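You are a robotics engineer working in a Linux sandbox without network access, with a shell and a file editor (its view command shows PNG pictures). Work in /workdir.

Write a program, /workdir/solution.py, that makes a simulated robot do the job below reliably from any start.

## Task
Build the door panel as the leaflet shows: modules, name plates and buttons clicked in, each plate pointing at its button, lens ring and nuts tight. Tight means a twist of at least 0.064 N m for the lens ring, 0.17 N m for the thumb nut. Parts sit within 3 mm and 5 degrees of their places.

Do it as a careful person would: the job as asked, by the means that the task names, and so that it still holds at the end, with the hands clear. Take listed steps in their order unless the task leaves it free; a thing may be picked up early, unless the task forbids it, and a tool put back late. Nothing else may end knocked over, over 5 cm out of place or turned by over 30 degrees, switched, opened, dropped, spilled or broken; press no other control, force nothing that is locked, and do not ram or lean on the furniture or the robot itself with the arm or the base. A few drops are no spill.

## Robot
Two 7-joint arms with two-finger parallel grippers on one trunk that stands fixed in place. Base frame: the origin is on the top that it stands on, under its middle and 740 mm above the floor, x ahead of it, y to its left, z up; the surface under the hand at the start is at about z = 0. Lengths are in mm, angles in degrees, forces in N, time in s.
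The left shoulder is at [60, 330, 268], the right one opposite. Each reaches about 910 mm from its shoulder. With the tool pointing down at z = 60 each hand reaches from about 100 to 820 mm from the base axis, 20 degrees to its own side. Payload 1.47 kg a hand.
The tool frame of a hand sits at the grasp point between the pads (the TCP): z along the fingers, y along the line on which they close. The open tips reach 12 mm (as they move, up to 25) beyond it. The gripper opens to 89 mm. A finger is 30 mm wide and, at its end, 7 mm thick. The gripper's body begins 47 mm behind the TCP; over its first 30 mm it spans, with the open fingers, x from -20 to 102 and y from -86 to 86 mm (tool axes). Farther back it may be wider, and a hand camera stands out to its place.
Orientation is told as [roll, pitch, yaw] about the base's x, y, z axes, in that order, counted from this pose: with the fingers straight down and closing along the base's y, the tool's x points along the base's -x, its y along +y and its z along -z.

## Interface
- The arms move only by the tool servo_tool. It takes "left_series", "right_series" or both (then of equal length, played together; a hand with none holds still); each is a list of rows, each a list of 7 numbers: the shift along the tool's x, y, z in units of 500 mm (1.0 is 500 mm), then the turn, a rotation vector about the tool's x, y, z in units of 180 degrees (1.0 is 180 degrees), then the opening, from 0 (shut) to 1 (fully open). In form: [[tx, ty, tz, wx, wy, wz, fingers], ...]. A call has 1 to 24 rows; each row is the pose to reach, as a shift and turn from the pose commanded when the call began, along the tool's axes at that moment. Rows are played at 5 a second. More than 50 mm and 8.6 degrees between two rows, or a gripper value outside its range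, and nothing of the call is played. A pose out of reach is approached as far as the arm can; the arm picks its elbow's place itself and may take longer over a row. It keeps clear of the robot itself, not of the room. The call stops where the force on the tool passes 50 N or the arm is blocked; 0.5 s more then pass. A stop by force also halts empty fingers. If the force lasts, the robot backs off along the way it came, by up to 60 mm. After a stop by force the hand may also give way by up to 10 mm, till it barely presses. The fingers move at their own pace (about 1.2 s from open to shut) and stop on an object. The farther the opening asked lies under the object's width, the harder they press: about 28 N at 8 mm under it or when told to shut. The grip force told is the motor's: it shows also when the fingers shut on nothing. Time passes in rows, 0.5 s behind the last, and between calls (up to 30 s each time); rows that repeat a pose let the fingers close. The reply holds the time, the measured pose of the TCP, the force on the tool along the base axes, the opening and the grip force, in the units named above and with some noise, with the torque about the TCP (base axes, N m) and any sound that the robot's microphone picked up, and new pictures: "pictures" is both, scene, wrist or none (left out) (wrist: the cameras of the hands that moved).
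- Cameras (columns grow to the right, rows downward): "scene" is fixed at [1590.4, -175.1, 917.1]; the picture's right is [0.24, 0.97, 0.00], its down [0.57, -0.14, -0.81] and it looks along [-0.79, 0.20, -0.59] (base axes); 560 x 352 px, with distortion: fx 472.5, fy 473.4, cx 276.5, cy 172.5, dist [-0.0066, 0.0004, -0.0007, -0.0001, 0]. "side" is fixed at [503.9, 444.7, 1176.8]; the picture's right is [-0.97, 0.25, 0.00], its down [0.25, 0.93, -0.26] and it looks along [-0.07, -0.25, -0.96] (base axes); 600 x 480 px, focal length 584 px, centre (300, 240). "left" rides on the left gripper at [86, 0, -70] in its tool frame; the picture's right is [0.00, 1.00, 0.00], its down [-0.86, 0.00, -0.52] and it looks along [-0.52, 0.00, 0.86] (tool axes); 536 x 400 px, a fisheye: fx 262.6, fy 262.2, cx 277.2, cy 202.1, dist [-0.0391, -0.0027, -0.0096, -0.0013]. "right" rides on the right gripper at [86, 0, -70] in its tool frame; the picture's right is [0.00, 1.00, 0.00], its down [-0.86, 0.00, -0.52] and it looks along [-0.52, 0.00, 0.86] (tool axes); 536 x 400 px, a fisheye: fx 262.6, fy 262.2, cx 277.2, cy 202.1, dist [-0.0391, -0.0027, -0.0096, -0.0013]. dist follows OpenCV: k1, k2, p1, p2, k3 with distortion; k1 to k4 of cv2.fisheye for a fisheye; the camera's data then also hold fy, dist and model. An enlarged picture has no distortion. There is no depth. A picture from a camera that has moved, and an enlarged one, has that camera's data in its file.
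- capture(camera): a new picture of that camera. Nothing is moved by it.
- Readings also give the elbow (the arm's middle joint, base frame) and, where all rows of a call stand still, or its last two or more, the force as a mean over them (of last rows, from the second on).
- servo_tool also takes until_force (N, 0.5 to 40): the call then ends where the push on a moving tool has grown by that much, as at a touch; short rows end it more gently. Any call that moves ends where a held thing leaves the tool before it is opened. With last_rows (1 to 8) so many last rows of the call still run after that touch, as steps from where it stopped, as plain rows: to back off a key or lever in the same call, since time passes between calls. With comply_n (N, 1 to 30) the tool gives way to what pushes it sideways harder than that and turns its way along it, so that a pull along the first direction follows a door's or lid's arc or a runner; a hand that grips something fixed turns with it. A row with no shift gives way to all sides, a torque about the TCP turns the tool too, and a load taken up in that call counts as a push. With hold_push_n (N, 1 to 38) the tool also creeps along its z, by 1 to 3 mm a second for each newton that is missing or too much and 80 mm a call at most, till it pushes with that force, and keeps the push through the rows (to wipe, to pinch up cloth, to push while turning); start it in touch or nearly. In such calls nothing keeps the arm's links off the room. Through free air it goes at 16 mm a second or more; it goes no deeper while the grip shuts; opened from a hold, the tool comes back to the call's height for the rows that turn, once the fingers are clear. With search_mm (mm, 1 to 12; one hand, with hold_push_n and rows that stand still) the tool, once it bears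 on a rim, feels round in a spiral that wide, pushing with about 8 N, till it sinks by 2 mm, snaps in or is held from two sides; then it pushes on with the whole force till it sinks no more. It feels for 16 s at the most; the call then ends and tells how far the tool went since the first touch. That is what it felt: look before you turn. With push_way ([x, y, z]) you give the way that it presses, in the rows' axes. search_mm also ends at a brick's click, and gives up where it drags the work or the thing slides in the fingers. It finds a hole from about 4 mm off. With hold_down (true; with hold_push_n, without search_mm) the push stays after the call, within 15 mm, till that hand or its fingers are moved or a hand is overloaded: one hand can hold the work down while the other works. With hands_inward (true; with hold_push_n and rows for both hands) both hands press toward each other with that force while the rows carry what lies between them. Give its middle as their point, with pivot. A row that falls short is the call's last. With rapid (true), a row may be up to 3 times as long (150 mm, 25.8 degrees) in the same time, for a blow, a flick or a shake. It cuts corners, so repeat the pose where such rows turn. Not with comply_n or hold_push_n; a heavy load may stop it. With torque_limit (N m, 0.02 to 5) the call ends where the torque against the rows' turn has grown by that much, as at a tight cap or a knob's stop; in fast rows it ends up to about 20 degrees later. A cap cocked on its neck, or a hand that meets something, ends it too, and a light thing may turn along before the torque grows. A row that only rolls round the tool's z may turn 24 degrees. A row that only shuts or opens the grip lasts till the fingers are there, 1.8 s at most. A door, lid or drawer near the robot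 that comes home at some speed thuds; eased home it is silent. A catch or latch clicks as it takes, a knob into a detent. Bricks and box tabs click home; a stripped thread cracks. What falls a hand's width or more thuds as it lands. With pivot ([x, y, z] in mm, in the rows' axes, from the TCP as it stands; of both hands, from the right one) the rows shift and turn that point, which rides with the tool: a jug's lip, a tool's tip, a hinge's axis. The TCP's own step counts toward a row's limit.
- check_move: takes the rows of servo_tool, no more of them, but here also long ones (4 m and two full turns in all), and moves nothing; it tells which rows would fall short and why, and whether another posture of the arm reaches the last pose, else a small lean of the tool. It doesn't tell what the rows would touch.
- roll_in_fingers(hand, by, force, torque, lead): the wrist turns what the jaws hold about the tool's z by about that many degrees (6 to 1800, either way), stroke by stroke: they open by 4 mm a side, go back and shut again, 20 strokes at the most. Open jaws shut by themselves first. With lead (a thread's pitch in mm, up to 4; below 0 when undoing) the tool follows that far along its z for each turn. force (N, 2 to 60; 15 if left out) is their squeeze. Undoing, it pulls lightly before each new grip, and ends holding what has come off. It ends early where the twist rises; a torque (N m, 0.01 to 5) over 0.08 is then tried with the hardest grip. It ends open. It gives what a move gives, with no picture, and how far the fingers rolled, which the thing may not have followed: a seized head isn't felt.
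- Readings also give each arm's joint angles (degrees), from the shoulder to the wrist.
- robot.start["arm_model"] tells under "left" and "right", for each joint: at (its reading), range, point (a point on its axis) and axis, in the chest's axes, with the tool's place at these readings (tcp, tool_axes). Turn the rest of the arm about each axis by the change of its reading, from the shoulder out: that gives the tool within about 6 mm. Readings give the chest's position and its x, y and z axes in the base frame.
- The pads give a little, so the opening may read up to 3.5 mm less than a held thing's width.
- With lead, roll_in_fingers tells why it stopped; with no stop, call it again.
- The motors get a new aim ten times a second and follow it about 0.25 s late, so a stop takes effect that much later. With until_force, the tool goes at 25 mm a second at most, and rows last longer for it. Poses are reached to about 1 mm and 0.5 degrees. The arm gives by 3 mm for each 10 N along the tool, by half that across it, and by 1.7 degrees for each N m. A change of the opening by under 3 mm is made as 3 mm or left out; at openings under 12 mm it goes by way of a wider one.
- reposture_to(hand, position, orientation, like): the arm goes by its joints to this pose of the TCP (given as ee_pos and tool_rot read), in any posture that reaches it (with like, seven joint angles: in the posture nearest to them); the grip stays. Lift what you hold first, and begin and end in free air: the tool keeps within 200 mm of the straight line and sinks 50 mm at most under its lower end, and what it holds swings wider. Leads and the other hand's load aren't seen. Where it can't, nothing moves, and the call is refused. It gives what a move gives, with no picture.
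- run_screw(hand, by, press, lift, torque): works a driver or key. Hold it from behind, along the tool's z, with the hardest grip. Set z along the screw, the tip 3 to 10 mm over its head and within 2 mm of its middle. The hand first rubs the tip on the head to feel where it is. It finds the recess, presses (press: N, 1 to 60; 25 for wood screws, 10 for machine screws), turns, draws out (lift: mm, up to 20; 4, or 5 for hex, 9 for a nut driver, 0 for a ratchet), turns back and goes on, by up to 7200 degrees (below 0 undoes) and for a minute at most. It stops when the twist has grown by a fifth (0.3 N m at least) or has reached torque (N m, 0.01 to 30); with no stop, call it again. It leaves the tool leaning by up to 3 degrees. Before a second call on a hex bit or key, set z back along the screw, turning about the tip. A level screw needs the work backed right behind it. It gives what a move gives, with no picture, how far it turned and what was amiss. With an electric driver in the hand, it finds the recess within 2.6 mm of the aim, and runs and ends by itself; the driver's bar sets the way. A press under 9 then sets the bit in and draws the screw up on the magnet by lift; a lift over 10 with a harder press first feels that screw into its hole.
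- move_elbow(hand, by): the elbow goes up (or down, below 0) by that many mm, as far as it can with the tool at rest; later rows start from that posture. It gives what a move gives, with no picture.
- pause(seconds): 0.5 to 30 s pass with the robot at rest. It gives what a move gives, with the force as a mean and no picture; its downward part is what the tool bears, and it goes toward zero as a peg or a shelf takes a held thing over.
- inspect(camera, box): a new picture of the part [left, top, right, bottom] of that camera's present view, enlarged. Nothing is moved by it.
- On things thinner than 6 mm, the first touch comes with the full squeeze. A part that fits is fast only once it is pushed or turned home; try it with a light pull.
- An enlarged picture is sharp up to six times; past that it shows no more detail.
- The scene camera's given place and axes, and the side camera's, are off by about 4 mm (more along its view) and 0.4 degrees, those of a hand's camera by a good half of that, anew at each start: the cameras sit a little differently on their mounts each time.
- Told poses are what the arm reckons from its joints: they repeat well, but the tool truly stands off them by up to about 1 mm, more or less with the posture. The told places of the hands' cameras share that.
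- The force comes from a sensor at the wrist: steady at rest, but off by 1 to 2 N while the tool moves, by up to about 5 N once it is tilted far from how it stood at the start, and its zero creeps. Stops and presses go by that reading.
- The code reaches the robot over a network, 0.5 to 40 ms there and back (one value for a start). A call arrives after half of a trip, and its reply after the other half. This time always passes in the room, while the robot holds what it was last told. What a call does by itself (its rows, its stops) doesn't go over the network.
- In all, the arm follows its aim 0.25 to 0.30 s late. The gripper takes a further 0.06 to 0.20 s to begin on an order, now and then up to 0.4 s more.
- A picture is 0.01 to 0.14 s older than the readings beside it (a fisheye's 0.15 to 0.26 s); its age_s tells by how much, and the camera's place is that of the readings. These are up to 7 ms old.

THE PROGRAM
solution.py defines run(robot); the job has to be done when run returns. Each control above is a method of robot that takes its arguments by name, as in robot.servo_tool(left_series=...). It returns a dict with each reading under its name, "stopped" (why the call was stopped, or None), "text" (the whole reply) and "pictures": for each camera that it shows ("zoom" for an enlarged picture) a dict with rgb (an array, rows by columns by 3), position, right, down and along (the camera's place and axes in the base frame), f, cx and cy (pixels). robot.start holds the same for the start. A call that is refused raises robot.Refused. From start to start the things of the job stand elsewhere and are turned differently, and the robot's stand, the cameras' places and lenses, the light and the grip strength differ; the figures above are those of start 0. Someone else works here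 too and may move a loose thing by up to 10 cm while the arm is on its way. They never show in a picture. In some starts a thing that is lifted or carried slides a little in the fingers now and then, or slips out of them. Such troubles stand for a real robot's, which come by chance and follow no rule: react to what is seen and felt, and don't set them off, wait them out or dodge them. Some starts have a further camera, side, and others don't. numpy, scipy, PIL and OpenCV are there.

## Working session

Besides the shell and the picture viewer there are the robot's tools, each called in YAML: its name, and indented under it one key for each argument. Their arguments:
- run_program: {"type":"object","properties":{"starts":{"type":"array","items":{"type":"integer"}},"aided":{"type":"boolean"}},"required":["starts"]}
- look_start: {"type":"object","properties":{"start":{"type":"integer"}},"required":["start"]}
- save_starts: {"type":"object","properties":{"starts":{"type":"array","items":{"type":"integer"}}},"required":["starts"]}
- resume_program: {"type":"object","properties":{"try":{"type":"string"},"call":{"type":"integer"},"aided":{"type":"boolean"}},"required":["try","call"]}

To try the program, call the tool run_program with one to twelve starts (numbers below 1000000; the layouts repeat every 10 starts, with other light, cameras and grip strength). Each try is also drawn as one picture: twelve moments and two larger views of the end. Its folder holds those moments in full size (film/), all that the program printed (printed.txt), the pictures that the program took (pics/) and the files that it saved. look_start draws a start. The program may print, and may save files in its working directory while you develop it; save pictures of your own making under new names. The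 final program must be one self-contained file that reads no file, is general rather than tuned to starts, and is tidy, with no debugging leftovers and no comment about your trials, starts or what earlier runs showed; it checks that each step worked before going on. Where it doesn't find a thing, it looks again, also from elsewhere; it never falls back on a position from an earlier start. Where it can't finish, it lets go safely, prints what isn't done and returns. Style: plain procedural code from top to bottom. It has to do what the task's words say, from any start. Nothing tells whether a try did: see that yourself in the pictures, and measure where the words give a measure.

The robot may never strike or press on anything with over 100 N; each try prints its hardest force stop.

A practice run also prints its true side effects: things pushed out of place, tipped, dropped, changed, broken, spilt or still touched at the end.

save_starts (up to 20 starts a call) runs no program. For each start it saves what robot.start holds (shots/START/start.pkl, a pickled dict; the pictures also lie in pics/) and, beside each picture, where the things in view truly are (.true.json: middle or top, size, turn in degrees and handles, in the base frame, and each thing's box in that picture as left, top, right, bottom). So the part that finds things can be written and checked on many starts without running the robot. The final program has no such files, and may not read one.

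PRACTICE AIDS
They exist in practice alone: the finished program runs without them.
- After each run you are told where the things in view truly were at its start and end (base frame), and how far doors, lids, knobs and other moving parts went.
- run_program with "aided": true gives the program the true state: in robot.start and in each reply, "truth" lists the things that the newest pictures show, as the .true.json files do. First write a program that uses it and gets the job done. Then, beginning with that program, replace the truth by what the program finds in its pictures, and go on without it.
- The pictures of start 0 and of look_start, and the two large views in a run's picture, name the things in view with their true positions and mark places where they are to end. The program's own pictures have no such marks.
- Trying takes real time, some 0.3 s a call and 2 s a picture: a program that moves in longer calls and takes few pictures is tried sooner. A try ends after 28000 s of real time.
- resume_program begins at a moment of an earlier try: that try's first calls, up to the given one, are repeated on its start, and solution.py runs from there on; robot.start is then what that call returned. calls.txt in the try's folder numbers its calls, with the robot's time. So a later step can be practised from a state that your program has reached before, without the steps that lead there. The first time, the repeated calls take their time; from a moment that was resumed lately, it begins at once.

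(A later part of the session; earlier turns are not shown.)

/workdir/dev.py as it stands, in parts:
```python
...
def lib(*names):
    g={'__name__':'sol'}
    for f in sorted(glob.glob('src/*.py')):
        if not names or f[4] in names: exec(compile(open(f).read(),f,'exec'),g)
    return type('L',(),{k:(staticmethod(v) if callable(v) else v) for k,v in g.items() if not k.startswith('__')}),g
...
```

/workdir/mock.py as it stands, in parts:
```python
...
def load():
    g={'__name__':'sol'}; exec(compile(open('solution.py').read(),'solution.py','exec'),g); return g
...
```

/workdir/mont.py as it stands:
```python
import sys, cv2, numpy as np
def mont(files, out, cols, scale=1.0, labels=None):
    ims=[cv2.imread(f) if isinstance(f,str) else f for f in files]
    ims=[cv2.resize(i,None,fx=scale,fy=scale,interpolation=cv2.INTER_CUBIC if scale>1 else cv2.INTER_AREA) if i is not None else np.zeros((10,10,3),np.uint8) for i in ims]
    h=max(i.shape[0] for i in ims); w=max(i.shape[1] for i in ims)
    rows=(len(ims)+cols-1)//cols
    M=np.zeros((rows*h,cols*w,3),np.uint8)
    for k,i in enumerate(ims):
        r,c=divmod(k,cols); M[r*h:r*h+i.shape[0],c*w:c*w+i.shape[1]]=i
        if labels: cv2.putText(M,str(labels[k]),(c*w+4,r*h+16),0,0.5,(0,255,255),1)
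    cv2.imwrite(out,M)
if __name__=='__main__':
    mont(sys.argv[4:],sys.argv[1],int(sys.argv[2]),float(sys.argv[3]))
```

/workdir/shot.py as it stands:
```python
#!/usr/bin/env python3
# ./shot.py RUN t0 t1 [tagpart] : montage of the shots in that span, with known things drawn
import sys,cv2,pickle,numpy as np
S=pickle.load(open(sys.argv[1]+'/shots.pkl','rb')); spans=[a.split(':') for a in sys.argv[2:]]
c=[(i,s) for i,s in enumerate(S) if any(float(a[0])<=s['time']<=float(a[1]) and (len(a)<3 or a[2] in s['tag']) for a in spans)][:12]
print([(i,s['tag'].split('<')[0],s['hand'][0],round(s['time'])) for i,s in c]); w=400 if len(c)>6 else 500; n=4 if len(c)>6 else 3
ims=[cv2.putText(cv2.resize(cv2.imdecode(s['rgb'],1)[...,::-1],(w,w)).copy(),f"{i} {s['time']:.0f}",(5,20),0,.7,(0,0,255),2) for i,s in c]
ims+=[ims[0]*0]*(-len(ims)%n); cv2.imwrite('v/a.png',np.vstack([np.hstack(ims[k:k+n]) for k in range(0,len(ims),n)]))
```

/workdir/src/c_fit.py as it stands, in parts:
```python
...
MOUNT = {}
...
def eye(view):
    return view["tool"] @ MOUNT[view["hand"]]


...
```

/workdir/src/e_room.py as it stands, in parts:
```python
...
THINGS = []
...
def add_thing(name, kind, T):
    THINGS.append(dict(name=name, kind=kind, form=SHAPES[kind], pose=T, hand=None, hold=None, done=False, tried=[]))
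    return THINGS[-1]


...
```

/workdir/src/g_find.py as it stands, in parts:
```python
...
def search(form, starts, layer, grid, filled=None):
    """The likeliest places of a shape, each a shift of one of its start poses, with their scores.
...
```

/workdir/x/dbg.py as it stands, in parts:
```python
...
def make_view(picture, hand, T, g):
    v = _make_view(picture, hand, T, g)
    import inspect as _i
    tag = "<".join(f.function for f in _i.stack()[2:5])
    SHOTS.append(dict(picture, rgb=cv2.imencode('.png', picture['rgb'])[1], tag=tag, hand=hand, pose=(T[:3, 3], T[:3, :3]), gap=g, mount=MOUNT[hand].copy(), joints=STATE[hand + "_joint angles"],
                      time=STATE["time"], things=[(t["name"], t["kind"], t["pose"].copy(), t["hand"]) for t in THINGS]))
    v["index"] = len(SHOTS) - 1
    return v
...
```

View /workdir/v/a.png

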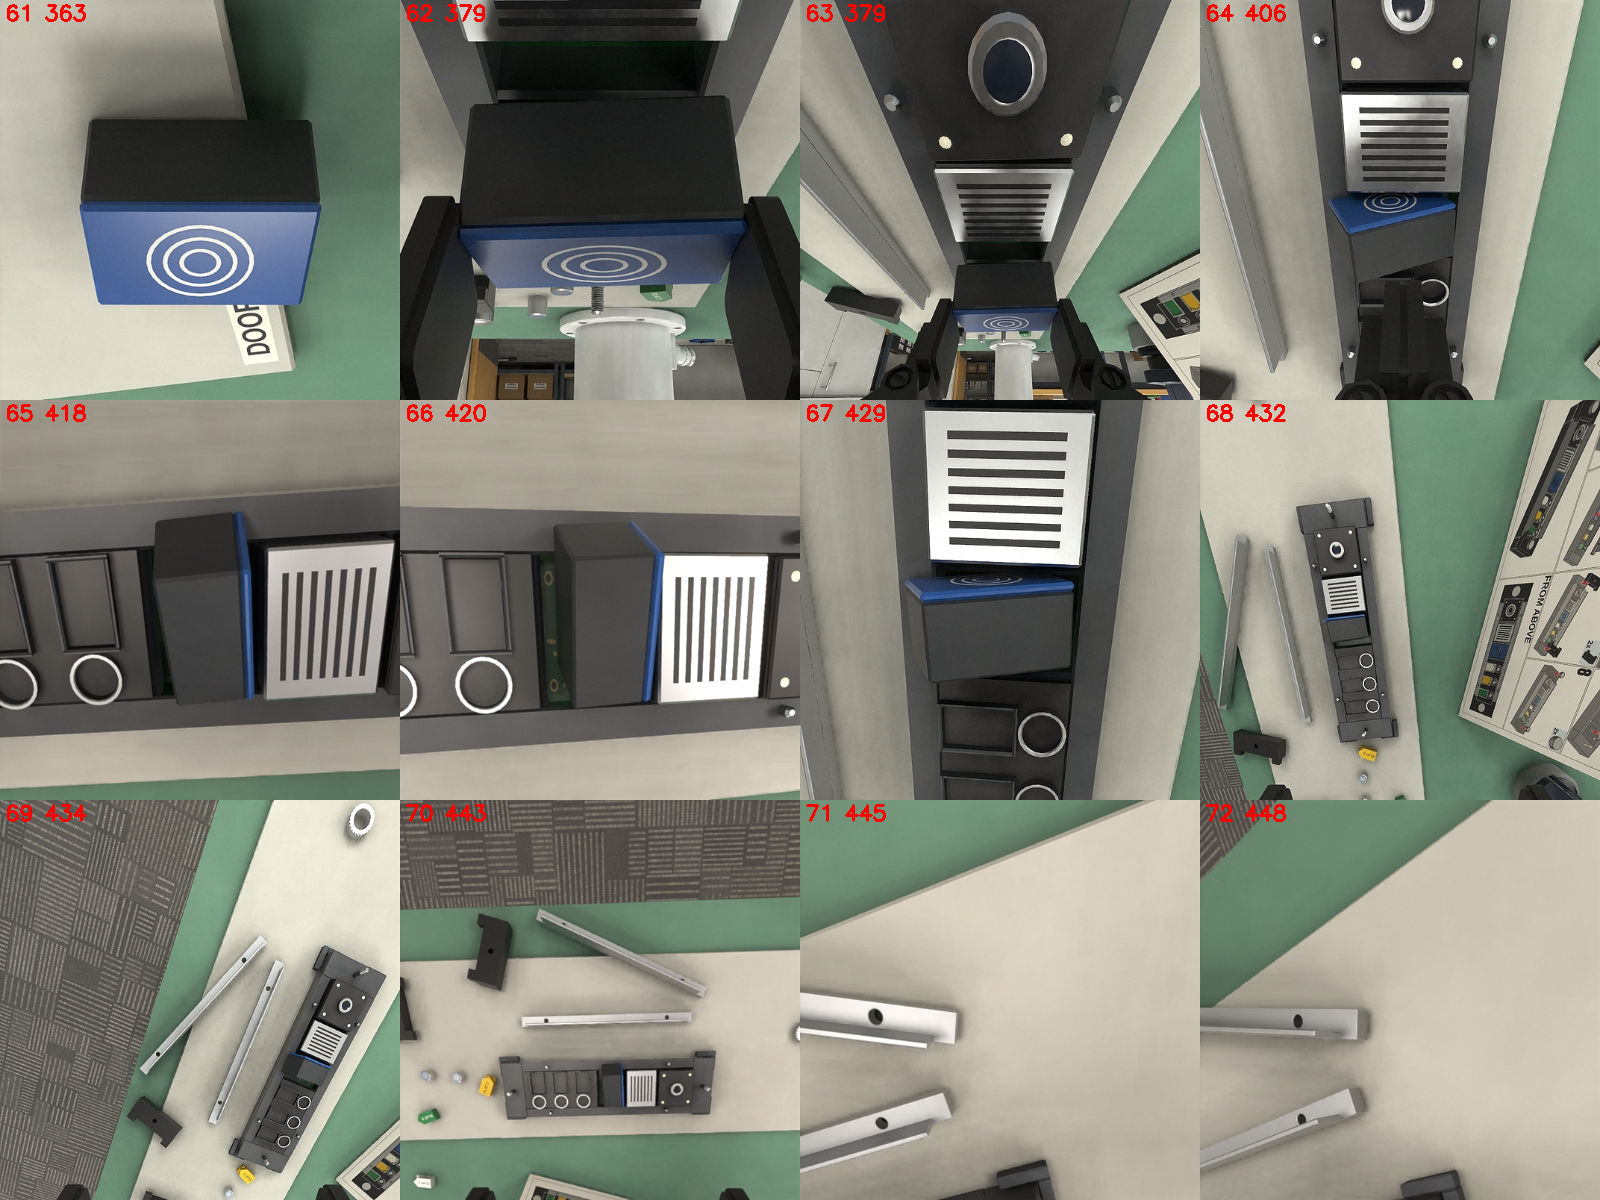

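```bash
cd /workdir; for d in runs/0[23]*; do grep -B3 "slipped" $d/printed.txt | cut -c1-110 | sed "s|^|${d#runs/} |" | grep -v refused | tail -12; done | grep -v -- "--$" | head -90
```

```text
029_start73 block t=995 real=1282 left c2.7 w32 tip[ 0.  -1.3 12.2] A[ 21 214  34  27  13 -65] B[-47 347  76 -30  -1  92]
029_start73    999 confirm 0.57 d[ 0.2 -0.4  0. ] r[0.1 0.  0. ] 
029_start73    1004 grip -0.30 d[0.  0.1 0.2] r[ 0.   0.1 -0.1] 
029_start73 block: the block slipped out of the fingers
029_start73 nut t=1290 real=1631 right c2.7 w23 tip[12.3  0.  12.5] A[  79  700   36   16  -11 -124] B[ 63 582  43 -28 -11
029_start73    1299 confirm 0.53 d[-1.  -0.3 -0.3] r[ 0.  0. -0.] 
029_start73    1304 grip -0.10 d[ 0.2 -0.5 -0.3] r[-0.5 -0.3 -0.2] 
029_start73 nut: the nut slipped out of the fingers
030_start77 rail t=799 real=1058 left c0.4 w3 tip[ 0.   5.5 17.5] A[-31 505  50   0   0 -14] B[-47 492  80   0   0   2]
030_start77    815 confirm 0.51 d[0.3 0.4 0. ] r[ 0.  -0.   0.2] 
030_start77    820 grip -0.20 d[-0.2  0.   0.5] r[ 0.   0.1 -0.1] 
030_start77 rail: the rail slipped out of the fingers
030_start79    496 grip 0.00 d[ 0.3 -0.   0.6] r[ 0.1  0.2 -0. ] 
030_start79 reader: the reader slipped out of the fingers
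030_start79 block t=1020 real=1213 left c1.3 w32 tip[ 0.  0. 14.] A[-13 322  46  -8   4 -90] B[-47 685  81   0   0  92]
030_start79    1023 confirm 0.65 d[ 0.3 -0.8 -0.2] r[-0.  -0.   0.1] 
030_start79    1028 grip -0.40 d[ 0.4 -0.3 -0.2] r[ 0.2 -0.1 -0.1] 
030_start79 block: the block slipped out of the fingers
030_start79 block t=1041 real=1237 left c2.1 w32 tip[ 0.  0. 14.] A[-12 330  45  -7   3  86] B[-47 685  81   0   0 -88]
030_start79    1048 confirm 0.58 d[ 0.3 -0.7 -0.2] r[-0.  -0.  -0.1] 
030_start79    1053 grip -0.40 d[-0.  -0.2  0.2] r[-0.3  0.3  0. ] 
030_start79 block: the block slipped out of the fingers
031_start76 white plate t=545 real=556 right c1.7 w18 tip[ 0.  -3.5  9.1] A[ 81 479  43   0   0 147] B[ 40 457  74   0   0
031_start76    565 confirm 0.52 d[0.9 0.5 0. ] r[ 0.  -0.  -0.2] 
031_start76    569 grip -0.10 d[ 0.2 -0.2 -0.1] r[-0.2 -0.1 -0. ] 
031_start76 white plate: the white plate slipped out of the fingers
032_start5 leaflet [512.47 -88.37 231.18] yaw 171.18 tilt 39.55
032_start5    80 grip -6.70 d[ 0.2  1.3 -1.4] r[-0.4  0.3  0.1] 
032_start5    80 ridge 51.30 d[ 0.  -0.5  2.6] r[0. 0. 0.] 
032_start5 Giving up: the leaflet slipped out of the fingers. Not in place: camera, speaker, reader, ring, white plate, y
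032_start8 leaflet [ 407.45 -156.67  223.71] yaw 98.65 tilt 47.32
032_start8    80 grip -5.20 d[-0.1  0.5 -1.7] r[-0.1  0.2 -0.2] 
032_start8    80 ridge 52.80 d[ 0.  -1.2  2.3] r[0. 0. 0.] 
032_start8 Giving up: the leaflet slipped out of the fingers. Not in place: camera, speaker, reader, ring, white plate, y
035_start83 speaker t=384 real=512 right c1.2 w54 tip[ 0.   0.  18.7] A[ -5 527  46  15 -12  48] B[ 36 447  65   0   0 -81
035_start83    389 confirm 0.63 d[ 0.4  0.2 -0.4] r[ 0.  -0.  -0.2] 
035_start83    394 grip 0.00 d[ 0.3 -0.1 -0.7] r[-0.1 -0.  -0.1] 
035_start83 speaker: the speaker slipped out of the fingers
035_start83 green plate t=752 real=986 right c0.8 w18 tip[ 0.  -3.5  9.1] A[ 78 481  43   0   0 -33] B[ 55 463  74   0   0
035_start83    755 confirm 0.51 d[0.1 0.4 0. ] r[ 0.   0.  -0.1] 
035_start83    760 grip 0.10 d[ 0.2  0.4 -0. ] r[0. 0. 0.] 
035_start83 green plate: the green plate slipped out of the fingers
036_start97 camera t=209 real=448 right c1.6 w54 tip[-12.3   0.   18.7] A[ 14 545  49   0   0 -59] B[ 29 510  65   0   0 -
036_start97    242 confirm 0.69 d[ 0.8  0.1 -0. ] r[ 0.  -0.1  0. ] 
036_start97    249 grip 0.00 d[-0.1 -0.  -0.5] r[ 0.   0.4 -0.5] 
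036_start97 camera: the camera slipped out of the fingers
036_start98 block t=1157 real=1729 right c1.9 w32 tip[ 0.  0. 14.] A[ 94 468  39   0   0  39] B[ 26 520  81   0   0  19]
036_start98    1161 confirm 0.51 d[-0.2  0.1  0. ] r[ 0.  -0.  -0.1] 
036_start98    1166 grip -0.40 d[-0.5  0.5 -0.5] r[ 0.   0.1 -0.1] 
036_start98 block: the block slipped out of the fingers
```

```bash
cd /workdir && ./lg.py runs/036_start98 | cut -c1-200 | tail -22
```

```text
green plate t=734 right c0.8 w18 A[ 75 524 43 0 0 -30] B[ 54 512 74 0 0 -9] +S
button t=772 right c2.0 w16 A[ 80 620 44 12 -9 -125] B[ 47 473 75 -2 15 9]
button t=811 right c1.4 w16 A[ 67 573 42 0 0 68] B[ 51 474 74 0 0 4] +S
button t=854 right c1.4 w16 A[ 72 579 42 0 0 -97] B[ 55 478 74 0 0 -20] +S
rail t=900 right c1.3 w3 A[ 18 705 51 0 0 -64] B[ 42 452 80 0 0 -87]
   1036 rail 0.35 d[793. -65.4 7. ] r[-84.9 35.3 -35.3]
rail t=1036 left c11.4 w10 A[-27 793 34 -9 -29 162] B[-39 496 243 -52 0 27]
   1059 confirm 0.34 d[1. 0. 0.3] r[ 0. 0.1 -0. ]
rail t=1104 right c0.4 w3 A[ 72 562 51 0 0 -77] B[ 42 533 80 0 0 93]
block t=1127 right c0.6 w32 A[ 60 694 40 1 0 -114] B[ 59 506 75 0 0 -14]
block t=1157 right c1.9 w32 A[ 94 468 39 0 0 39] B[ 26 520 81 0 0 19]
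block: the block slipped out of the fingers
   1174 seated 0.08 d[-0.1 0. 7.4] r[-0.2 -0.1 -0.2]
block: the block is not in sight
block: the block is not in sight
block: the block is not in sight
block: the block is not in sight
block: the block is not in sight
block: the block is not in sight
block: the block is not in sight
Giving up: the block is not in sight. Parts not in place: block, nut, nut
end 2500.8 real 3166 done 13
```

```bash
cd /workdir && python3 - <<'EOF'
import pickle
S=pickle.load(open('runs/036_start98/shots.pkl','rb'))
print([(i,s['tag'],round(s['time'])) for i,s in enumerate(S) if 1160<s['time']<1400])
EOF
awk '$2>1165 && $2<1176' runs/036_start98/calls.txt | cut -c1-150; ./shot.py runs/036_start98 1160:1175 1170:1400:find_on_panel
```

```text
[(154, 'confirm<take<fetch', 1161), (155, 'study<left_in_seat<install', 1172), (156, 'study<left_in_seat<install', 1174), (157, 'overview<<genexpr><overviews', 1177), (158, 'overview<<genexpr><overviews', 1179), (159, 'overview<<genexpr><overviews', 1181), (160, 'study<find_parts<find_again', 1184), (161, 'study<find_parts<find_again', 1186), (162, 'study<find_parts<find_again', 1198), (163, 'study<find_parts<find_again', 1210), (164, 'study<find_parts<find_again', 1213), (165, 'overview<<genexpr><overviews', 1240), (166, 'overview<<genexpr><overviews', 1241), (167, 'overview<<genexpr><overviews', 1243), (168, 'overview<<genexpr><overviews', 1247), (169, 'overview<<genexpr><overviews', 1249), (170, 'overview<<genexpr><overviews', 1252), (171, 'overview<<genexpr><overviews', 1254), (172, 'overview<<genexpr><overviews', 1256), (173, 'overview<<genexpr><overviews', 1269), (174, 'overview<<genexpr><overviews', 1271), (175, 'overview<<genexpr><overviews', 1273), (176, 'overview<<genexpr><overviews', 1274), (177, 'overview<<genexpr><overviews',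 1276), (178, 'study<find_on_panel<find_again', 1280), (179, 'study<find_on_panel<find_again', 1282), (180, 'study<find_on_panel<find_again', 1300), (181, 'study<find_on_panel<find_again', 1302), (182, 'study<find_on_panel<find_again', 1310), (183, 'study<find_on_panel<find_again', 1312), (184, 'overview<<genexpr><overviews', 1318), (185, 'overview<<genexpr><overviews', 1320), (186, 'overview<<genexpr><overviews', 1331), (187, 'study<find_parts<find_again', 1333), (188, 'study<find_parts<find_again', 1335), (189, 'study<find_parts<find_again', 1338), (190, 'study<find_parts<find_again', 1340), (191, 'study<find_parts<find_again', 1349), (192, 'overview<<genexpr><overviews', 1370), (193, 'overview<<genexpr><overviews', 1371), (194, 'overview<<genexpr><overviews', 1372), (195, 'overview<<genexpr><overviews', 1376), (196, 'overview<<genexpr><overviews', 1379), (197, 'overview<<genexpr><overviews', 1380), (198, 'overview<<genexpr><overviews', 1389), (199, 'overview<<genexpr><overviews', 1390), (200, 'overview<<genexpr><overviews', 1392), (201, 'overview<<genexpr><overviews', 1395), (202, 'overview<<genexpr><overviews', 1397), (203, 'overview<<genexpr><overviews', 1399)]
791 1165.7 s servo_tool
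792 1167.0 s servo_tool
793 1167.0 s check_move
794 1170.4 s servo_tool
795 1170.7 s check_move
796 1172.2 s servo_tool
797 1172.2 s inspect
798 1172.5 s check_move
799 1174.4 s servo_tool
800 1174.4 s inspect
801 1175.0 s check_move
[(154, 'confirm', 'r', 1161), (155, 'study', 'r', 1172), (156, 'study', 'r', 1174), (178, 'study', 'r', 1280), (179, 'study', 'r', 1282), (180, 'study', 'l', 1300), (181, 'study', 'l', 1302), (182, 'study', 'l', 1310), (183, 'study', 'l', 1312)]
```

View /workdir/v/a.png

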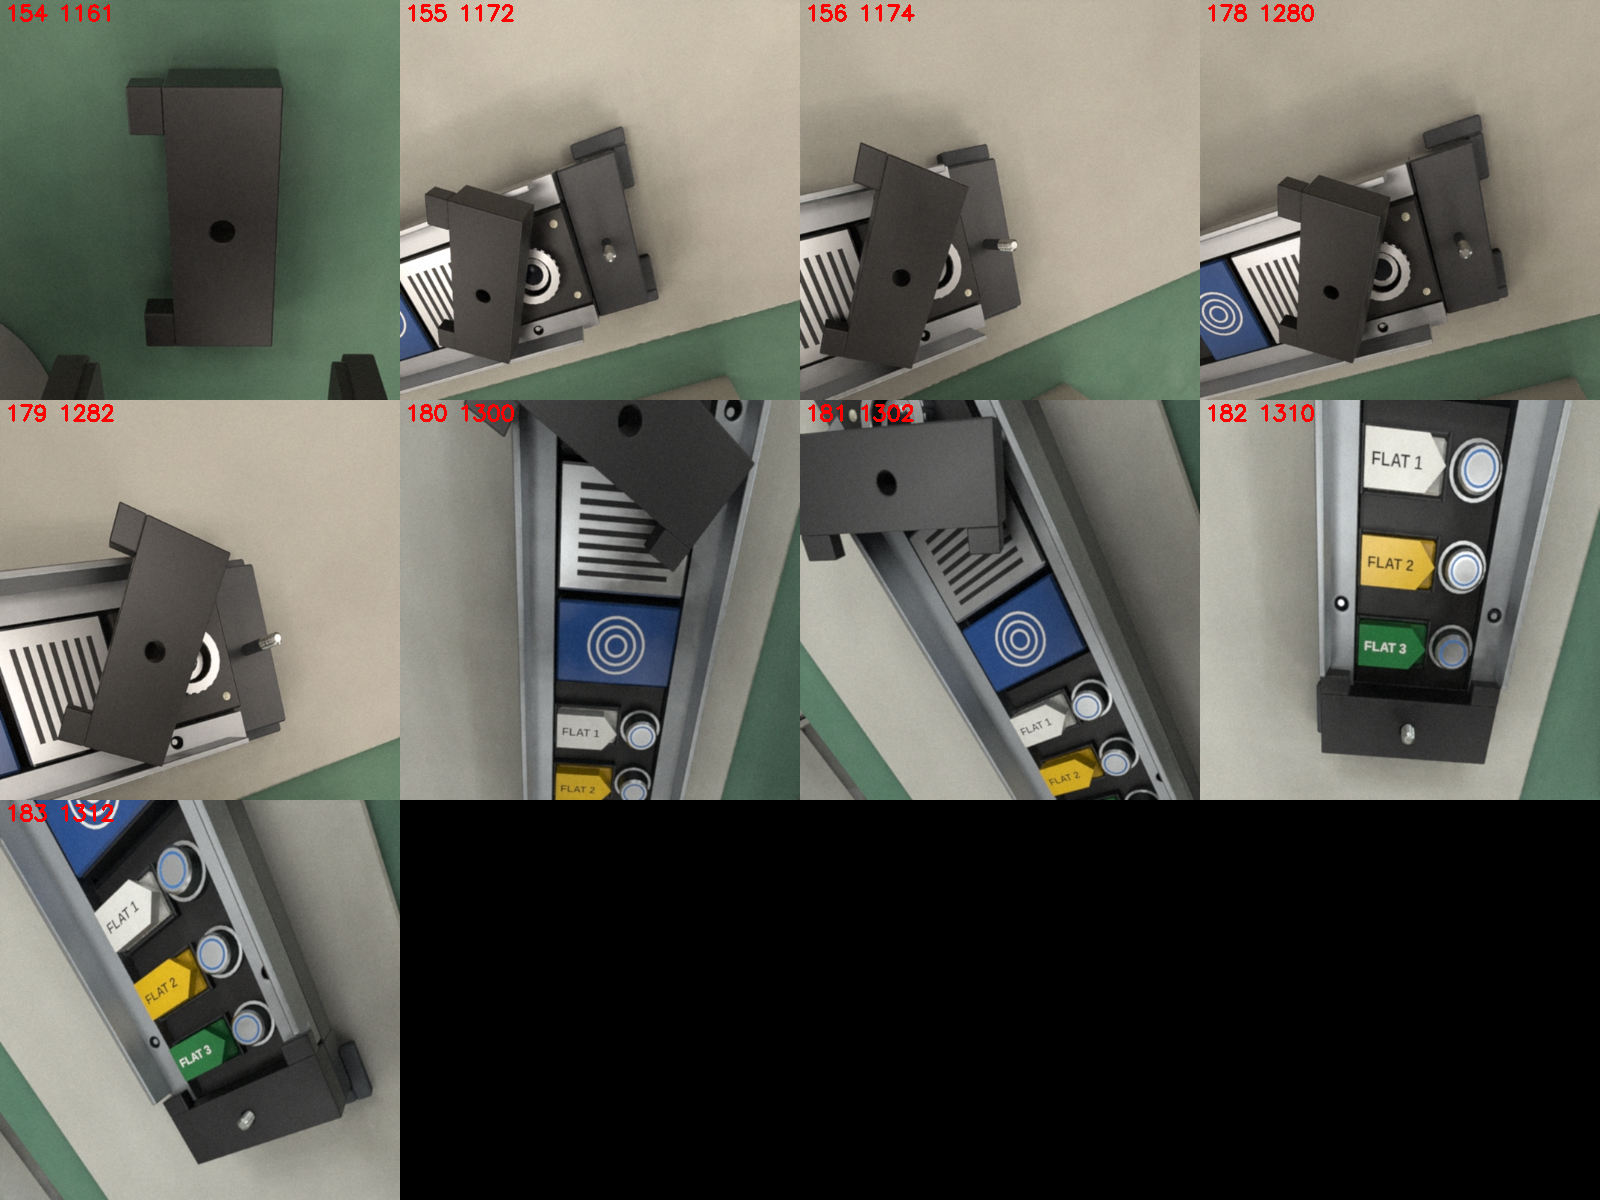

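```bash
cd /workdir && for d in runs/029_start73 runs/030_start77 runs/030_start79 runs/031_start76 runs/035_start83 runs/036_start97; do echo $d; grep -v refused $d/printed.txt | grep -A2 -B3 "slipped" | grep -v "confirm\|^--" | cut -c1-135; done; sed -n 108,195p src/f_move.py
```

```text
runs/029_start73
block t=995 real=1282 left c2.7 w32 tip[ 0.  -1.3 12.2] A[ 21 214  34  27  13 -65] B[-47 347  76 -30  -1  92]
   1004 grip -0.30 d[0.  0.1 0.2] r[ 0.   0.1 -0.1] 
block: the block slipped out of the fingers
   1021 block 0.56 d[250.4 415.3   0. ] r[-0.  -0.  42.7] 
block t=1021 real=1309 left c0.6 w32 tip[0.  0.  7.5] A[-16 364  38  -6   4  50] B[-49 348  75   0   0  94]
nut t=1290 real=1631 right c2.7 w23 tip[12.3  0.  12.5] A[  79  700   36   16  -11 -124] B[ 63 582  43 -28 -11 112]
   1304 grip -0.10 d[ 0.2 -0.5 -0.3] r[-0.5 -0.3 -0.2] 
nut: the nut slipped out of the fingers
   1331 nut 0.46 d[138.  317.6  16. ] r[ -68.9 -166.3    0. ] 
nut: no hand can take the nut
runs/030_start77
rail t=799 real=1058 left c0.4 w3 tip[ 0.   5.5 17.5] A[-31 505  50   0   0 -14] B[-47 492  80   0   0   2]
   820 grip -0.20 d[-0.2  0.   0.5] r[ 0.   0.1 -0.1] 
rail: the rail slipped out of the fingers
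   847 rail 0.41 d[494.5  68.9   8. ] r[ -0.    0.  134.8] 
rail t=847 real=1104 left c0.4 w3 tip[ 0.   5.5 17.5] A[-24 554  50   1   0 -45] B[-47 492  80   0   0   2]
runs/030_start79
reader t=480 real=570 right c3.2 w54 tip[-2.   0.  22.3] A[ 14 612  52  10 -11  41] B[ 36 447  67 -15  -2 -81]
   496 grip 0.00 d[ 0.3 -0.   0.6] r[ 0.1  0.2 -0. ] 
reader: the reader slipped out of the fingers
   508 reader 0.74 d[ 655.1 -193.1    8. ] r[-0.   0.  51.3] 
reader t=508 real=598 right c4.1 w54 tip[-2.   0.  22.3] A[  12  604   52    9  -12 -141] B[ 36 447  67 -15  -2  99]
block t=1020 real=1213 left c1.3 w32 tip[ 0.  0. 14.] A[-13 322  46  -8   4 -90] B[-47 685  81   0   0  92]
   1028 grip -0.40 d[ 0.4 -0.3 -0.2] r[ 0.2 -0.1 -0.1] 
block: the block slipped out of the fingers
   1041 block 0.55 d[378.9 255.4   6.5] r[  5.7   9.3 163.3] 
block t=1041 real=1237 left c2.1 w32 tip[ 0.  0. 14.] A[-12 330  45  -7   3  86] B[-47 685  81   0   0 -88]
   1053 grip -0.40 d[-0.  -0.2  0.2] r[-0.3  0.3  0. ] 
block: the block slipped out of the fingers
   1086 block 0.44 d[498.6  90.    9.6] r[-1.7  1.7 56.5] 
block t=1086 real=1283 right c1.2 w32 tip[ 0.  0. 14.] A[ 44 609  49  -1   2 103] B[ 19 493  81   0   0  26]
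runs/031_start76
white plate t=545 real=556 right c1.7 w18 tip[ 0.  -3.5  9.1] A[ 81 479  43   0   0 147] B[ 40 457  74   0   0   5]
   569 grip -0.10 d[ 0.2 -0.2 -0.1] r[-0.2 -0.1 -0. ] 
white plate: the white plate slipped out of the fingers
   594 white plate 0.55 d[171.3 137.8   8. ] r[ -0.   -0.  -64.2] 
white plate t=594 real=611 right c3.4 w18 tip[ 0.   2.2 10.3] A[ 77 478  43 -12  -9 129] B[ 41 458  74  -1  15   4]
runs/035_start83
speaker t=384 real=512 right c1.2 w54 tip[ 0.   0.  18.7] A[ -5 527  46  15 -12  48] B[ 36 447  65   0   0 -81]
   394 grip 0.00 d[ 0.3 -0.1 -0.7] r[-0.1 -0.  -0.1] 
speaker: the speaker slipped out of the fingers
   408 speaker 0.75 d[ 584.6 -257.     8. ] r[ -0.    0.  164.1] 
speaker t=408 real=534 right c1.1 w54 tip[ 0.   0.  18.7] A[  8 530  49   0   0 -24] B[ 36 447  65   0   0 -81]
green plate t=752 real=986 right c0.8 w18 tip[ 0.  -3.5  9.1] A[ 78 481  43   0   0 -33] B[ 55 463  74   0   0 -10]
   760 grip 0.10 d[ 0.2  0.4 -0. ] r[0. 0. 0.] 
green plate: the green plate slipped out of the fingers
   799 green plate 0.51 d[249.4 100.2   8. ] r[ -0.    0.  134.8] 
green plate t=799 real=1020 left c4.0 w18 tip[ 0.  -3.5 11.1] A[-50 297  45   0   0  95] B[-47 385  76   0   0  92]
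runs/036_start97
camera t=209 real=448 right c1.6 w54 tip[-12.3   0.   18.7] A[ 14 545  49   0   0 -59] B[ 29 510  65   0   0 -74]
   249 grip 0.00 d[-0.1 -0.  -0.5] r[ 0.   0.4 -0.5] 
camera: the camera slipped out of the fingers
   261 camera 0.67 d[ 581.8 -192.5    8. ] r[ -0.   -0.  -44.9] 
camera t=261 real=511 right c2.5 w54 tip[-2.   0.  22.3] A[ 15 536  52 -13  -7 120] B[ 30 509  67  14   4 -75]
    order("reposture_to", hand=hand, position=T[:3, 3].tolist(), orientation=angles.tolist(), like=joints.tolist())


def swing(hand, stops, fine):
    """Tool poses through polar stops, in steps that servo_tool takes, each cut into so many parts."""
    poses = []
    for a, b in zip(stops, stops[1:]):
        probe = from_polar(hand, np.linspace(a, b, 9))
        shifts, turns = length(np.diff(probe[:, :3, 3], axis=0)), length(turn_of(probe[1:] @ inverse(probe[:-1])))
        count = int(8 * max(shifts.max() / 44, turns.max() / 7.5)) + 1
        poses += list(from_polar(hand, np.linspace(a, b, count * fine + 1)[1:]))
    return np.array(poses)


def hand_room(hand, poses):
    """The room around the hand and what it holds in each pose; parts may lie anywhere on the table."""
    thing, narrow = held(hand), round(min(gap(hand), OPENING[hand]))
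    bodies = [(thing["form"], poses @ inverse(thing["hold"]))] if thing else []
    bodies.append((hand_shape(narrow, round(max(gap(hand), OPENING[hand]))), poses))
    return np.min([np.minimum(clearance(form, T, resting()), apply(T, form["corners"])[..., 2].min(1) - PARTS_TOP)
                   for form, T in bodies], 0)


def ways(hand, target):
    """The rows of ways to the target on which the hand touches nothing, the lowest first."""
    a, b = polar(hand, tool(hand)), polar(hand, target)
    a[5] += 360 * round((-MIRROR[hand] * joints_of(hand)[0, 6] - a[5]) / 360)
    margin = min(12, *hand_room(hand, np.array([tool(hand), target]))) - 1.5
    for rise, pull in [(None, 0), *product((0, 30, 70, 130, 210, 300), (0, 0.8))]:
        ups = [] if rise is None else [p + (0, 0, max(a[2], b[2]) + rise - p[2], 0, 0, 0) for p in (a, b)]
        for up, p in zip(ups, (a, b)):
            up[1] += np.clip(np.clip(p[1], 330, 560) - p[1], *(pull * (up[2] - p[2]) * vec(-1, 1)))
        if hand_room(hand, swing(hand, [a, *ups, b], 3)).min() >= margin:
            yield swing(hand, [a, *ups, b], 4 if held(hand) and held(hand)["kind"] == "leaflet" else 1)


def posture_costs(hand, starts, miss, poses):
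    """What it costs to bring the arm into each of these postures and to follow the poses from there."""
    now, here = joints_of(hand), tool(hand)
    steps = [(joints, miss) for joints in np.linspace(now, starts, 9)]
    for T in poses:
        steps.append(solve(hand, np.tile(T, (len(starts), 1, 1)), steps[-1][0], np.ones(7), 4))
    ease = arm_ease(hand, *map(np.concatenate, zip(*steps))).reshape(len(steps), -1)
    costs = strain(steps[-1][0], ease[9:].min(0)) + np.abs(starts - now).max(1) / 200
    costs[ease.min(0) < min(0, ease[0, 0]) - 2] = np.inf
    for k in np.flatnonzero(costs < costs[0]):
        swept = forward(hand, np.linspace(now[0], starts[k], 9))[2]
        if hand_room(hand, swept @ inverse(swept[0]) @ here).min() < min(5, hand_room(hand, here[None])[0] - 3):
            costs[k] = np.inf
    return costs


def set_elbow(hand, poses):
    """Swings the elbow, if need be, so that the arm can follow these poses; tells whether it can."""
    elbows = list(ELBOWS)
    for reluctance in (0.8, 20, 20, np.inf):
        options = [(joints_of(hand), [0])] + [posture(hand, tool(hand)[None], elbow) for elbow in elbows]
        starts, miss = map(np.concatenate, zip(*options))
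        costs = posture_costs(hand, starts, miss, poses) + np.r_[0, [reluctance] * len(elbows)]
        best = np.argmin(costs)
        if best == 0:
            return costs[0] < np.inf
        del elbows[best - 1]
        with suppress(Trouble):
            reposture(hand, tool(hand), starts[best])
    return False


def in_reach(hand, poses):
    some = np.unique(np.linspace(0, len(poses) - 1, 24).round().astype(int))
    return "every row is in reach" in order("check_move", **series(hand, poses[some]))["text"]


def travel(hand, target, opening=None, alone=True):
    """Goes to the target, clear of everything; tells whether there was a way."""
    if alone and not held(OTHER[hand]):
        park(OTHER[hand])
    before = OPENING[hand]
    OPENING[hand] = before if opening is None else opening
    for poses in ways(hand, target):
        if set_elbow(hand, poses) and in_reach(hand, poses):
            follow(hand, [*poses, target, target])
            return True
    OPENING[hand] = before
    return False


def go(hand, target, opening=None, alone=True):
```

```bash
cd /workdir && cat src/i_plan.py src/e_room.py
```

```text
# ---------------------------------------------------------------- planning how to hold a part
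# A pinch is a box in the part's frame, the axis across which the fingers close on it, the depth
# to which the pads should cover it, and a cost. A hold is the tool's pose in the part's frame.

PINCHES = {kind: [(limits, 1, 9, 0), (limits, 0, 9, 0)] for kind, half in (("camera", 25.9), ("speaker", 22), ("reader", 18))
           for limits in [(-half, half, -27, 27, 0, 29.4)]} | dict(
    plate=[((-9, 9, -15, 8, 0, 15), 0, 6, 0), ((-2, 2, -15, 15, 0, 15), 1, 8, 3), ((-9, 9, -15, 8, 0, 15), 2, 8, 1)],
    block=[((-16, 16, -28, 28, 0, 20), 0, 7, 0), ((-25, 16, -42, 42, 0, 20), 1, 7, 4)],
    rail=[((-70, 70, 4, 7, 11, 30), 1, 12, 0), ((-70, 70, -7, 7, 0, 10.2), 2, 8, 0)],
    ring=[((-1, 1, -14.5, 14.5, 0, 11), 1, 8, 0)], button=[((-1, 1, -8, 8, 0.5, 15), 1, 7, 0)],
    nut=[((-1, 1, -11.5, 11.5, 4.8, 14.9), 1, 9, 0)])
STEEPEST = 62


def opening_for(width, extra):
    return int(np.clip(round(width + extra), 7 + extra, FULL_GAP))


@lru_cache(maxsize=None)
def hold_groups(kind):
    """Holds that differ only in where the pads lie: their width, the holds, and a cost for each."""
    form, groups = SHAPES[kind], []
    for (limits, axis, depth, extra), side, angle in product(PINCHES[kind], (1, -1), range(0, 360, 15)):
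        if side < 0 and not PERIOD[kind]:
            continue
        low, high = np.reshape(limits, (3, 2)).T
        width, across, lines = high[axis] - low[axis], side * np.eye(3)[axis], np.linspace(low, high, 41)[1::2].T
        lines[axis] = (low + high)[axis] / 2
        face = np.stack(np.meshgrid(*(np.unique(line) for line in lines)), -1).reshape(-1, 3)
        ahead = apply(pose(turn=angle * across), -UP if axis < 2 else vec(0, 1, 0))
        frame = pose_of_axes(np.cross(across, ahead), across, ahead, face.mean(0))
        x, _, z = apply(inverse(frame), face).T
        asides = np.linspace(-1, 1, 9) * np.clip(np.abs(x).max(), 12, 48)
        aside, tip = np.array(list(product(asides, z.min() + vec(3.5, 4.5, 5.5, 7, 8.5, 10, 12, 15, 19, 24)))).T
        covered = (np.abs(x - aside[:, None]) < 13.5) & (z < tip[:, None]) & (z > tip[:, None] - 30)
        spans = np.delete(high - low, axis)
        cover = covered.mean(1) * spans.prod() / (depth * min(spans[0], 27))
        pressed = covered @ face / np.maximum(covered.sum(1), 1)[:, None]
        cost = extra + 5 * np.maximum(1 - cover, 0) ** 1.5 + np.abs(aside) / 12 + length(pressed - form["middle"]) / 25
        holds, firm = frame @ pose(np.c_[aside, 0 * tip, tip - tip_reach(width)]), cover > 0.35
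        groups.append(dict(width=round(width), holds=holds[firm], cost=cost[firm], frame=frame,
                           coaxial=((aside == 0) & (angle == 0))[firm]))
    return [group for group in groups if len(group["cost"])]


def alike(kind, T):
    """The poses in which a part looks the same as in this one."""
    return T @ spin(np.arange(0, 360, PERIOD[kind] or 20))


def backed(T, distance):
    return T @ pose((0, 0, -distance))


def hover(T):
    """Where the tool waits before it goes in to this pose, or after it has come out."""
    return lifted(backed(T, 30), 50)


def turn_costs(hand, groups, poses):
    """For each group of holds and each pose of the part, what the tool's lean and the arm's posture cost."""
    tools = poses @ np.array([group["holds"][np.argmin(group["cost"])] for group in groups])[:, None]
    lean = angle_between(tools[..., :3, 2], -UP)
    cost, fair = np.full(lean.shape, np.inf), lean < STEEPEST
    cost[fair] = (lean[fair] / 30) ** 2 + np.maximum(*(best_posture(hand, T)[1] for T in (tools[fair], hover(tools[fair]))))
    return cost


def room_costs(thing, group, T, extra):
    """For each hold of a group, what it costs to be close to other things while the part is in this pose."""
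    narrow, wide = group["width"], opening_for(group["width"], extra)
    form, room = hand_shape(narrow, wide), np.full(len(group["holds"]), 4.0)
    free = clearance(hand_shape(min(narrow + 4, wide), wide), group["holds"], [dict(thing, pose=pose())], 4) > 0.9
    for tools in (backed(T @ group["holds"], distance) for distance in (0, 15, 30)):
        room[free] = np.minimum(room[free], clearance(form, tools[free], resting(thing), 4))
        free &= room > 0.6
    return np.where(free, 0.25 * (4 - room) ** 1.5, np.inf)


def reluctance(thing, hand, tools):
    """What it costs to use a hand that has been tried on this part, and more so if it is turned the same way."""
    return sum(0.7 + 3 * (length(turn_of(tools @ inverse(T))) < 25) for tried, T in thing["tried"] if tried == hand)


def plan_move(thing, goals, extras, worst, coaxial=False, hands=HANDS):
    """The cheapest way for one hand to take a part and bring it to one of the goals, or None.

    extras are further costs of the goals. With coaxial, the tool's z must lie on the part's axis.
    """
    groups = [group for group in hold_groups(thing["kind"]) if group["coaxial"].any() or not coaxial]
    starts, choices, best = alike(thing["kind"], thing["pose"]), [], None
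    for hand in hands:
        frames = starts @ np.array([group["frame"] for group in groups])[:, None]
        taking = turn_costs(hand, groups, starts) + reluctance(thing, hand, frames)
        useful = np.flatnonzero(taking.min(1) < worst)
        if len(useful):
            setting = turn_costs(hand, [groups[k] for k in useful], goals) + extras
            total = taking[useful, :, None] + setting[:, None] + [[[groups[k]["cost"].min()]] for k in useful]
            choices += [(total[k, i, j], hand, useful[k], i, j) for k, i, j in np.argwhere(total < worst)]
    at_start = lru_cache(maxsize=None)(lambda k, i: room_costs(thing, groups[k], starts[i], 10))
    at_goal = lru_cache(maxsize=None)(lambda k, j: room_costs(thing, groups[k], goals[j], 6))
    for least, hand, k, i, j in sorted(choices):
        if least > (best["cost"] - 0.7 if best else worst) or at_start.cache_info().misses + at_goal.cache_info().misses > 500:
            break
        cost = least - groups[k]["cost"].min() + np.where(groups[k]["coaxial"] | (not coaxial), groups[k]["cost"], np.inf)
        cost = cost + at_start(k, i)
        cost = cost + at_goal(k, j) if cost.min() < worst else cost
        if cost.min() < (best["cost"] if best else worst):
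            best = dict(cost=cost.min(), thing=thing, hand=hand, width=groups[k]["width"], start=starts[i], goal=goals[j],
                        hold=groups[k]["holds"][np.argmin(cost)])
    return best


def cheapest(plans):
    return min(filter(None, plans), key=lambda plan: plan["cost"], default=None)


def rest_of(thing):
    """How far, in degrees, the way that a part lies is from upright."""
    ups = np.array(RESTS[thing["kind"]], float)
    return angle_between(ups[np.argmax(ups @ thing["pose"][2, :3])], UP)


def spare_poses(thing, tilt):
    """Poses to put a part down in at a few free and handy spots, at most this far from upright, and their costs."""
    form, reach = thing["form"], min(length(thing["form"]["size"][:2]) / 2, 50)
    spots = np.array(list(product(range(-320, 321, 40), range(-215, 0, 25), [0])), float)
    spots = spots[np.abs(mat_rim(spots)) > reach + 4]
    spots = panel()["pose"] @ pose(spots - MAT_TOP * (mat_rim(spots) > 0)[:, None] * UP)
    costs = length(spots[:, :3, 3] - 0.6 * centre(panel()) - 0.4 * centre(thing)) / 200
    costs -= clearance(shape([cylinder(0, 0, reach, 1, 30, 15)]), spots, screens(thing), 50) / 15
    spare, poses, extras = 9 * (tilt < rest_of(thing)), [], []  # turning a part over needs room below it
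    for _ in range(3):
        k = np.argmin(costs)
        for up, yaw in product(RESTS[thing["kind"]], range(0, 360, 20)):
            if angle_between(vec(*up), UP) < tilt + 1:
                poses.append(spots[k] @ lying(form, up, yaw, spare))
                extras.append(costs[k] / 2 + angle_between(vec(*up), UP) / 15)
        costs[length(spots[:, :3, 3] - spots[k, :3, 3]) < 110] = np.inf
    poses, extras = np.array(poses), np.array(extras)
    rims = mat_rim(apply(inverse(panel()["pose"]) @ poses, form["corners"]))
    free = (clearance(form, poses, screens(thing)) > 10) & ((rims.max(1) < 0) | (rims.min(1) > 3))
    same = np.abs(inverse(thing["pose"]) @ poses - pose()).dot((60, 60, 60, 1)).max(1) < 80
    return poses[free], (extras - extras.min() + 4 * same)[free]


def plan_set_down(thing):
    """A move that leaves a part more upright, or else at a handier spot; or None."""
    for tilt in sorted({max(rest_of(thing) - 40, 0), rest_of(thing)}):
        plan = plan_move(thing, *spare_poses(thing, tilt), 18 + tilt / 15)
        if plan:
            return plan
    return None


def plan_drag(thing):
    """The hand and the tool poses between which its shut fingers, set on a part, drag it into the open; or None."""
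    fingers, form, top = hand_shape(0, 0), thing["form"], vec(*centre(thing)[:2], corners_of(thing)[:, 2].max())
    way, lean, turn = np.array(list(product(range(0, 360, 30), (12, 24, 36), range(0, 360, 30))), float).T
    starts = spin(way) @ pose(turn=np.outer(lean, (0, 1, 0))) @ spin(turn) @ DOWN
    tips = apply(starts, fingers["corners"])
    lowest = tips[..., 2:] < tips[..., 2:].min(1, keepdims=True) + 1
    starts, shifts = pose(top - np.sum(tips * lowest, 1) / lowest.sum(1)) @ starts, pose(60 * spin(way)[:, :3, 0])
    ends, dragged = shifts @ starts, shifts @ thing["pose"]
    room = np.min([clearance(fingers, T, resting(thing), 12) for T in (backed(starts, 30), starts, (starts + ends) / 2, ends)], 0)
    cost = (lean / 20 + (turn % 90 > 0) + length(dragged[:, :3, 3] - centre(panel())) / 40 - room / 3
            - clearance(form, dragged, screens(thing), 70) / 8)
    free = np.flatnonzero((room > 2) & (clearance(form, lifted(dragged, 2), resting(thing)) > 0))
    plans = [(cost[k] + best_posture(hand, np.array([starts[k], ends[k]]))[1].max(), hand, k)
             for k in sorted(free, key=cost.__getitem__)[:40] for hand in HANDS]
    least, hand, k = min(plans, default=(np.inf, None, None))
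    return (hand, starts[k], ends[k]) if least < np.inf else None


# ---------------------------------------------------------------- what stands where
# A thing has a name, a kind, a shape and a pose. While a hand holds it, "hand" names that hand
# and "hold" is the tool's pose in the thing's frame.

THINGS = []
ARM_MARGIN = dict(leaflet=8, trunk=8, panel=8, table=35)


def add_thing(name, kind, T):
    THINGS.append(dict(name=name, kind=kind, form=SHAPES[kind], pose=T, hand=None, hold=None, done=False, tried=[]))
    return THINGS[-1]


def things_of(*kinds):
    return [thing for thing in THINGS if thing["kind"] in kinds]


def resting(*but):
    """The things that no hand holds, without the given ones."""
    return [thing for thing in THINGS if not thing["hand"] and not any(thing is other for other in but)]


def held(hand):
    return next((thing for thing in THINGS if thing["hand"] == hand), None)


def centre(thing):
    return apply(thing["pose"], thing["form"]["middle"])


def corners_of(thing):
    return apply(thing["pose"], thing["form"]["corners"])


def clearance(form, poses, things, far=25.0):
    """The least distance of a shape from the things in each of its poses, up to far."""
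    room = np.full(len(poses), far, float)
    for thing in things:
        other, relative = thing["form"], inverse(thing["pose"]) @ poses
        spread = apply(relative, form["corners"]) - other["middle"]
        outside = np.maximum(spread.min(1), -spread.max(1)) - other["size"] / 2
        near = np.flatnonzero((outside.max(1) < room) & (room > -3))
        if len(near):
            inward = distance(other["solids"], apply(relative[near], form["points"])).min(1)
            outward = distance(form["solids"], apply(inverse(relative[near]), other["points"])).min(1)
            room[near] = np.minimum(room[near], np.minimum(inward, outward))
    return room


def arm_ease(hand, joints, miss):
    """How much room the arm has in each posture: to its limits, itself, the other arm and tall things."""
    low, high = ARM[hand]["range"].T
    ease = np.minimum(joints - low, high - joints).min(1) - 5
    ease = np.minimum(ease, np.minimum(joints[:, 3] - 38, joints[:, 5] - 4))  # elbow and wrist stay bent
    balls, radii = arm_balls(hand, joints)
    other = arm_balls(OTHER[hand], joints_of(OTHER[hand]) if held(OTHER[hand]) else ARM[OTHER[hand]]["parked"])[0]
    for others, sizes, own in ((balls[:, :12], radii[:12], np.r_[24:36]), (other, radii + 12, np.r_[24:36, 39])):
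        apart = length(others[:, :, None] - balls[:, None, own]) - sizes[:, None] - radii[own]
        ease = np.minimum(ease, apart.min((1, 2)))
    for thing in things_of(*ARM_MARGIN):
        if not thing["hand"]:
            room = distance(thing["form"]["solids"], apply(inverse(thing["pose"]), balls[:, 4:36])) - radii[4:36]
            ease = np.minimum(ease, room.min(1) - ARM_MARGIN[thing["kind"]])
    return np.where(miss < 1, ease, -100)


def strain(joints, ease):
    """A cost for postures with little room left, a swung elbow, or the wrist rolled far or nearly straight."""
    return (np.maximum(12 - ease, 0) / 6 + np.abs(joints[:, 2]) / 70 + np.maximum(np.abs(joints[:, 6]) - 110, 0) / 25
            + np.maximum(30 - joints[:, 5], 0) / 15)


def best_posture(hand, poses):
    """For each tool pose the joint angles with the least strain, and that strain (infinite if there are none)."""
    best, least = np.zeros((len(poses), 7)), np.full(len(poses), np.inf)
    hopeful = length(apply(poses, (0, 0, -230)) - ARM[hand]["shoulder"]) < 720
    for elbow in ELBOWS:
        todo = np.flatnonzero(hopeful & (least > abs(elbow) / 70 + 0.3))
        if len(todo):
            joints, miss = posture(hand, poses[todo], elbow)
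            ease = arm_ease(hand, joints, miss)
            cost = np.where(ease > 0, strain(joints, ease), np.inf)
            better = cost < least[todo]
            best[todo[better]], least[todo[better]] = joints[better], cost[better]
    return best, least
```

```bash
cd /workdir && cat src/a_base.py | grep -n "^def \|^[A-Z]" && cat > t60.py <<'EOF'
# general search for a tumbled part, offline
from dev import *
import time,sys,re
def load(d,idx):
    L,g=lib(); S=pickle.load(open(d+'/shots.pkl','rb')); start=int(re.search(r'start(\d+)',d)[1])
    class R: pass
    R.start=pickle.load(open(f'shots/{start%10}/start.pkl','rb')); g['begin'](R); V=[]
    for i in idx:
        p=dict(S[i],rgb=cv2.imdecode(S[i]['rgb'],1)); T=np.eye(4); T[:3,3],T[:3,:3]=p['pose']; L.MOUNT[p['hand']]=p['mount']
        V.append(L.make_view(p,p['hand'],T,p['gap']))
    L.THINGS.clear()
    for n,k,T,h in S[idx[0]]['things']: L.add_thing(n,k,T)
    return L,g,V
if __name__=='__main__':
    for d in('runs/036_start97','runs/036_start98'):
        S=pickle.load(open(d+'/shots.pkl','rb')); print([i for i,s in enumerate(S) if 'find_on_panel' in s['tag']][:14])
EOF
python3 t60.py
```

```text
3:The hand cameras find every part by fitting its edges in several pictures. Each part is then
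25:def vec(*values):
29:def length(v):
33:def unit(v):
37:def wrap(angle):
41:def heading(v):
45:def angle_between(a, b):
49:def pose(shift=(0, 0, 0), turn=(0, 0, 0)):
58:def pose_of_axes(x, y, z, origin):
65:def spin(angle):
69:def lifted(T, height):
73:def inverse(T):
77:def apply(T, points):
83:def turn_of(T):
87:def turn_onto(a, b):
92:def turned_about(T, point, turn):
96:UP = vec(0, 0, 1)
97:DOWN = pose(turn=(0, 180, 0))
[86, 87, 88, 89, 90, 110, 111, 112, 113, 114, 115, 132, 133, 134]
[178, 179, 180, 181, 182, 183, 205, 206, 207, 208, 209, 210, 235, 236]
```

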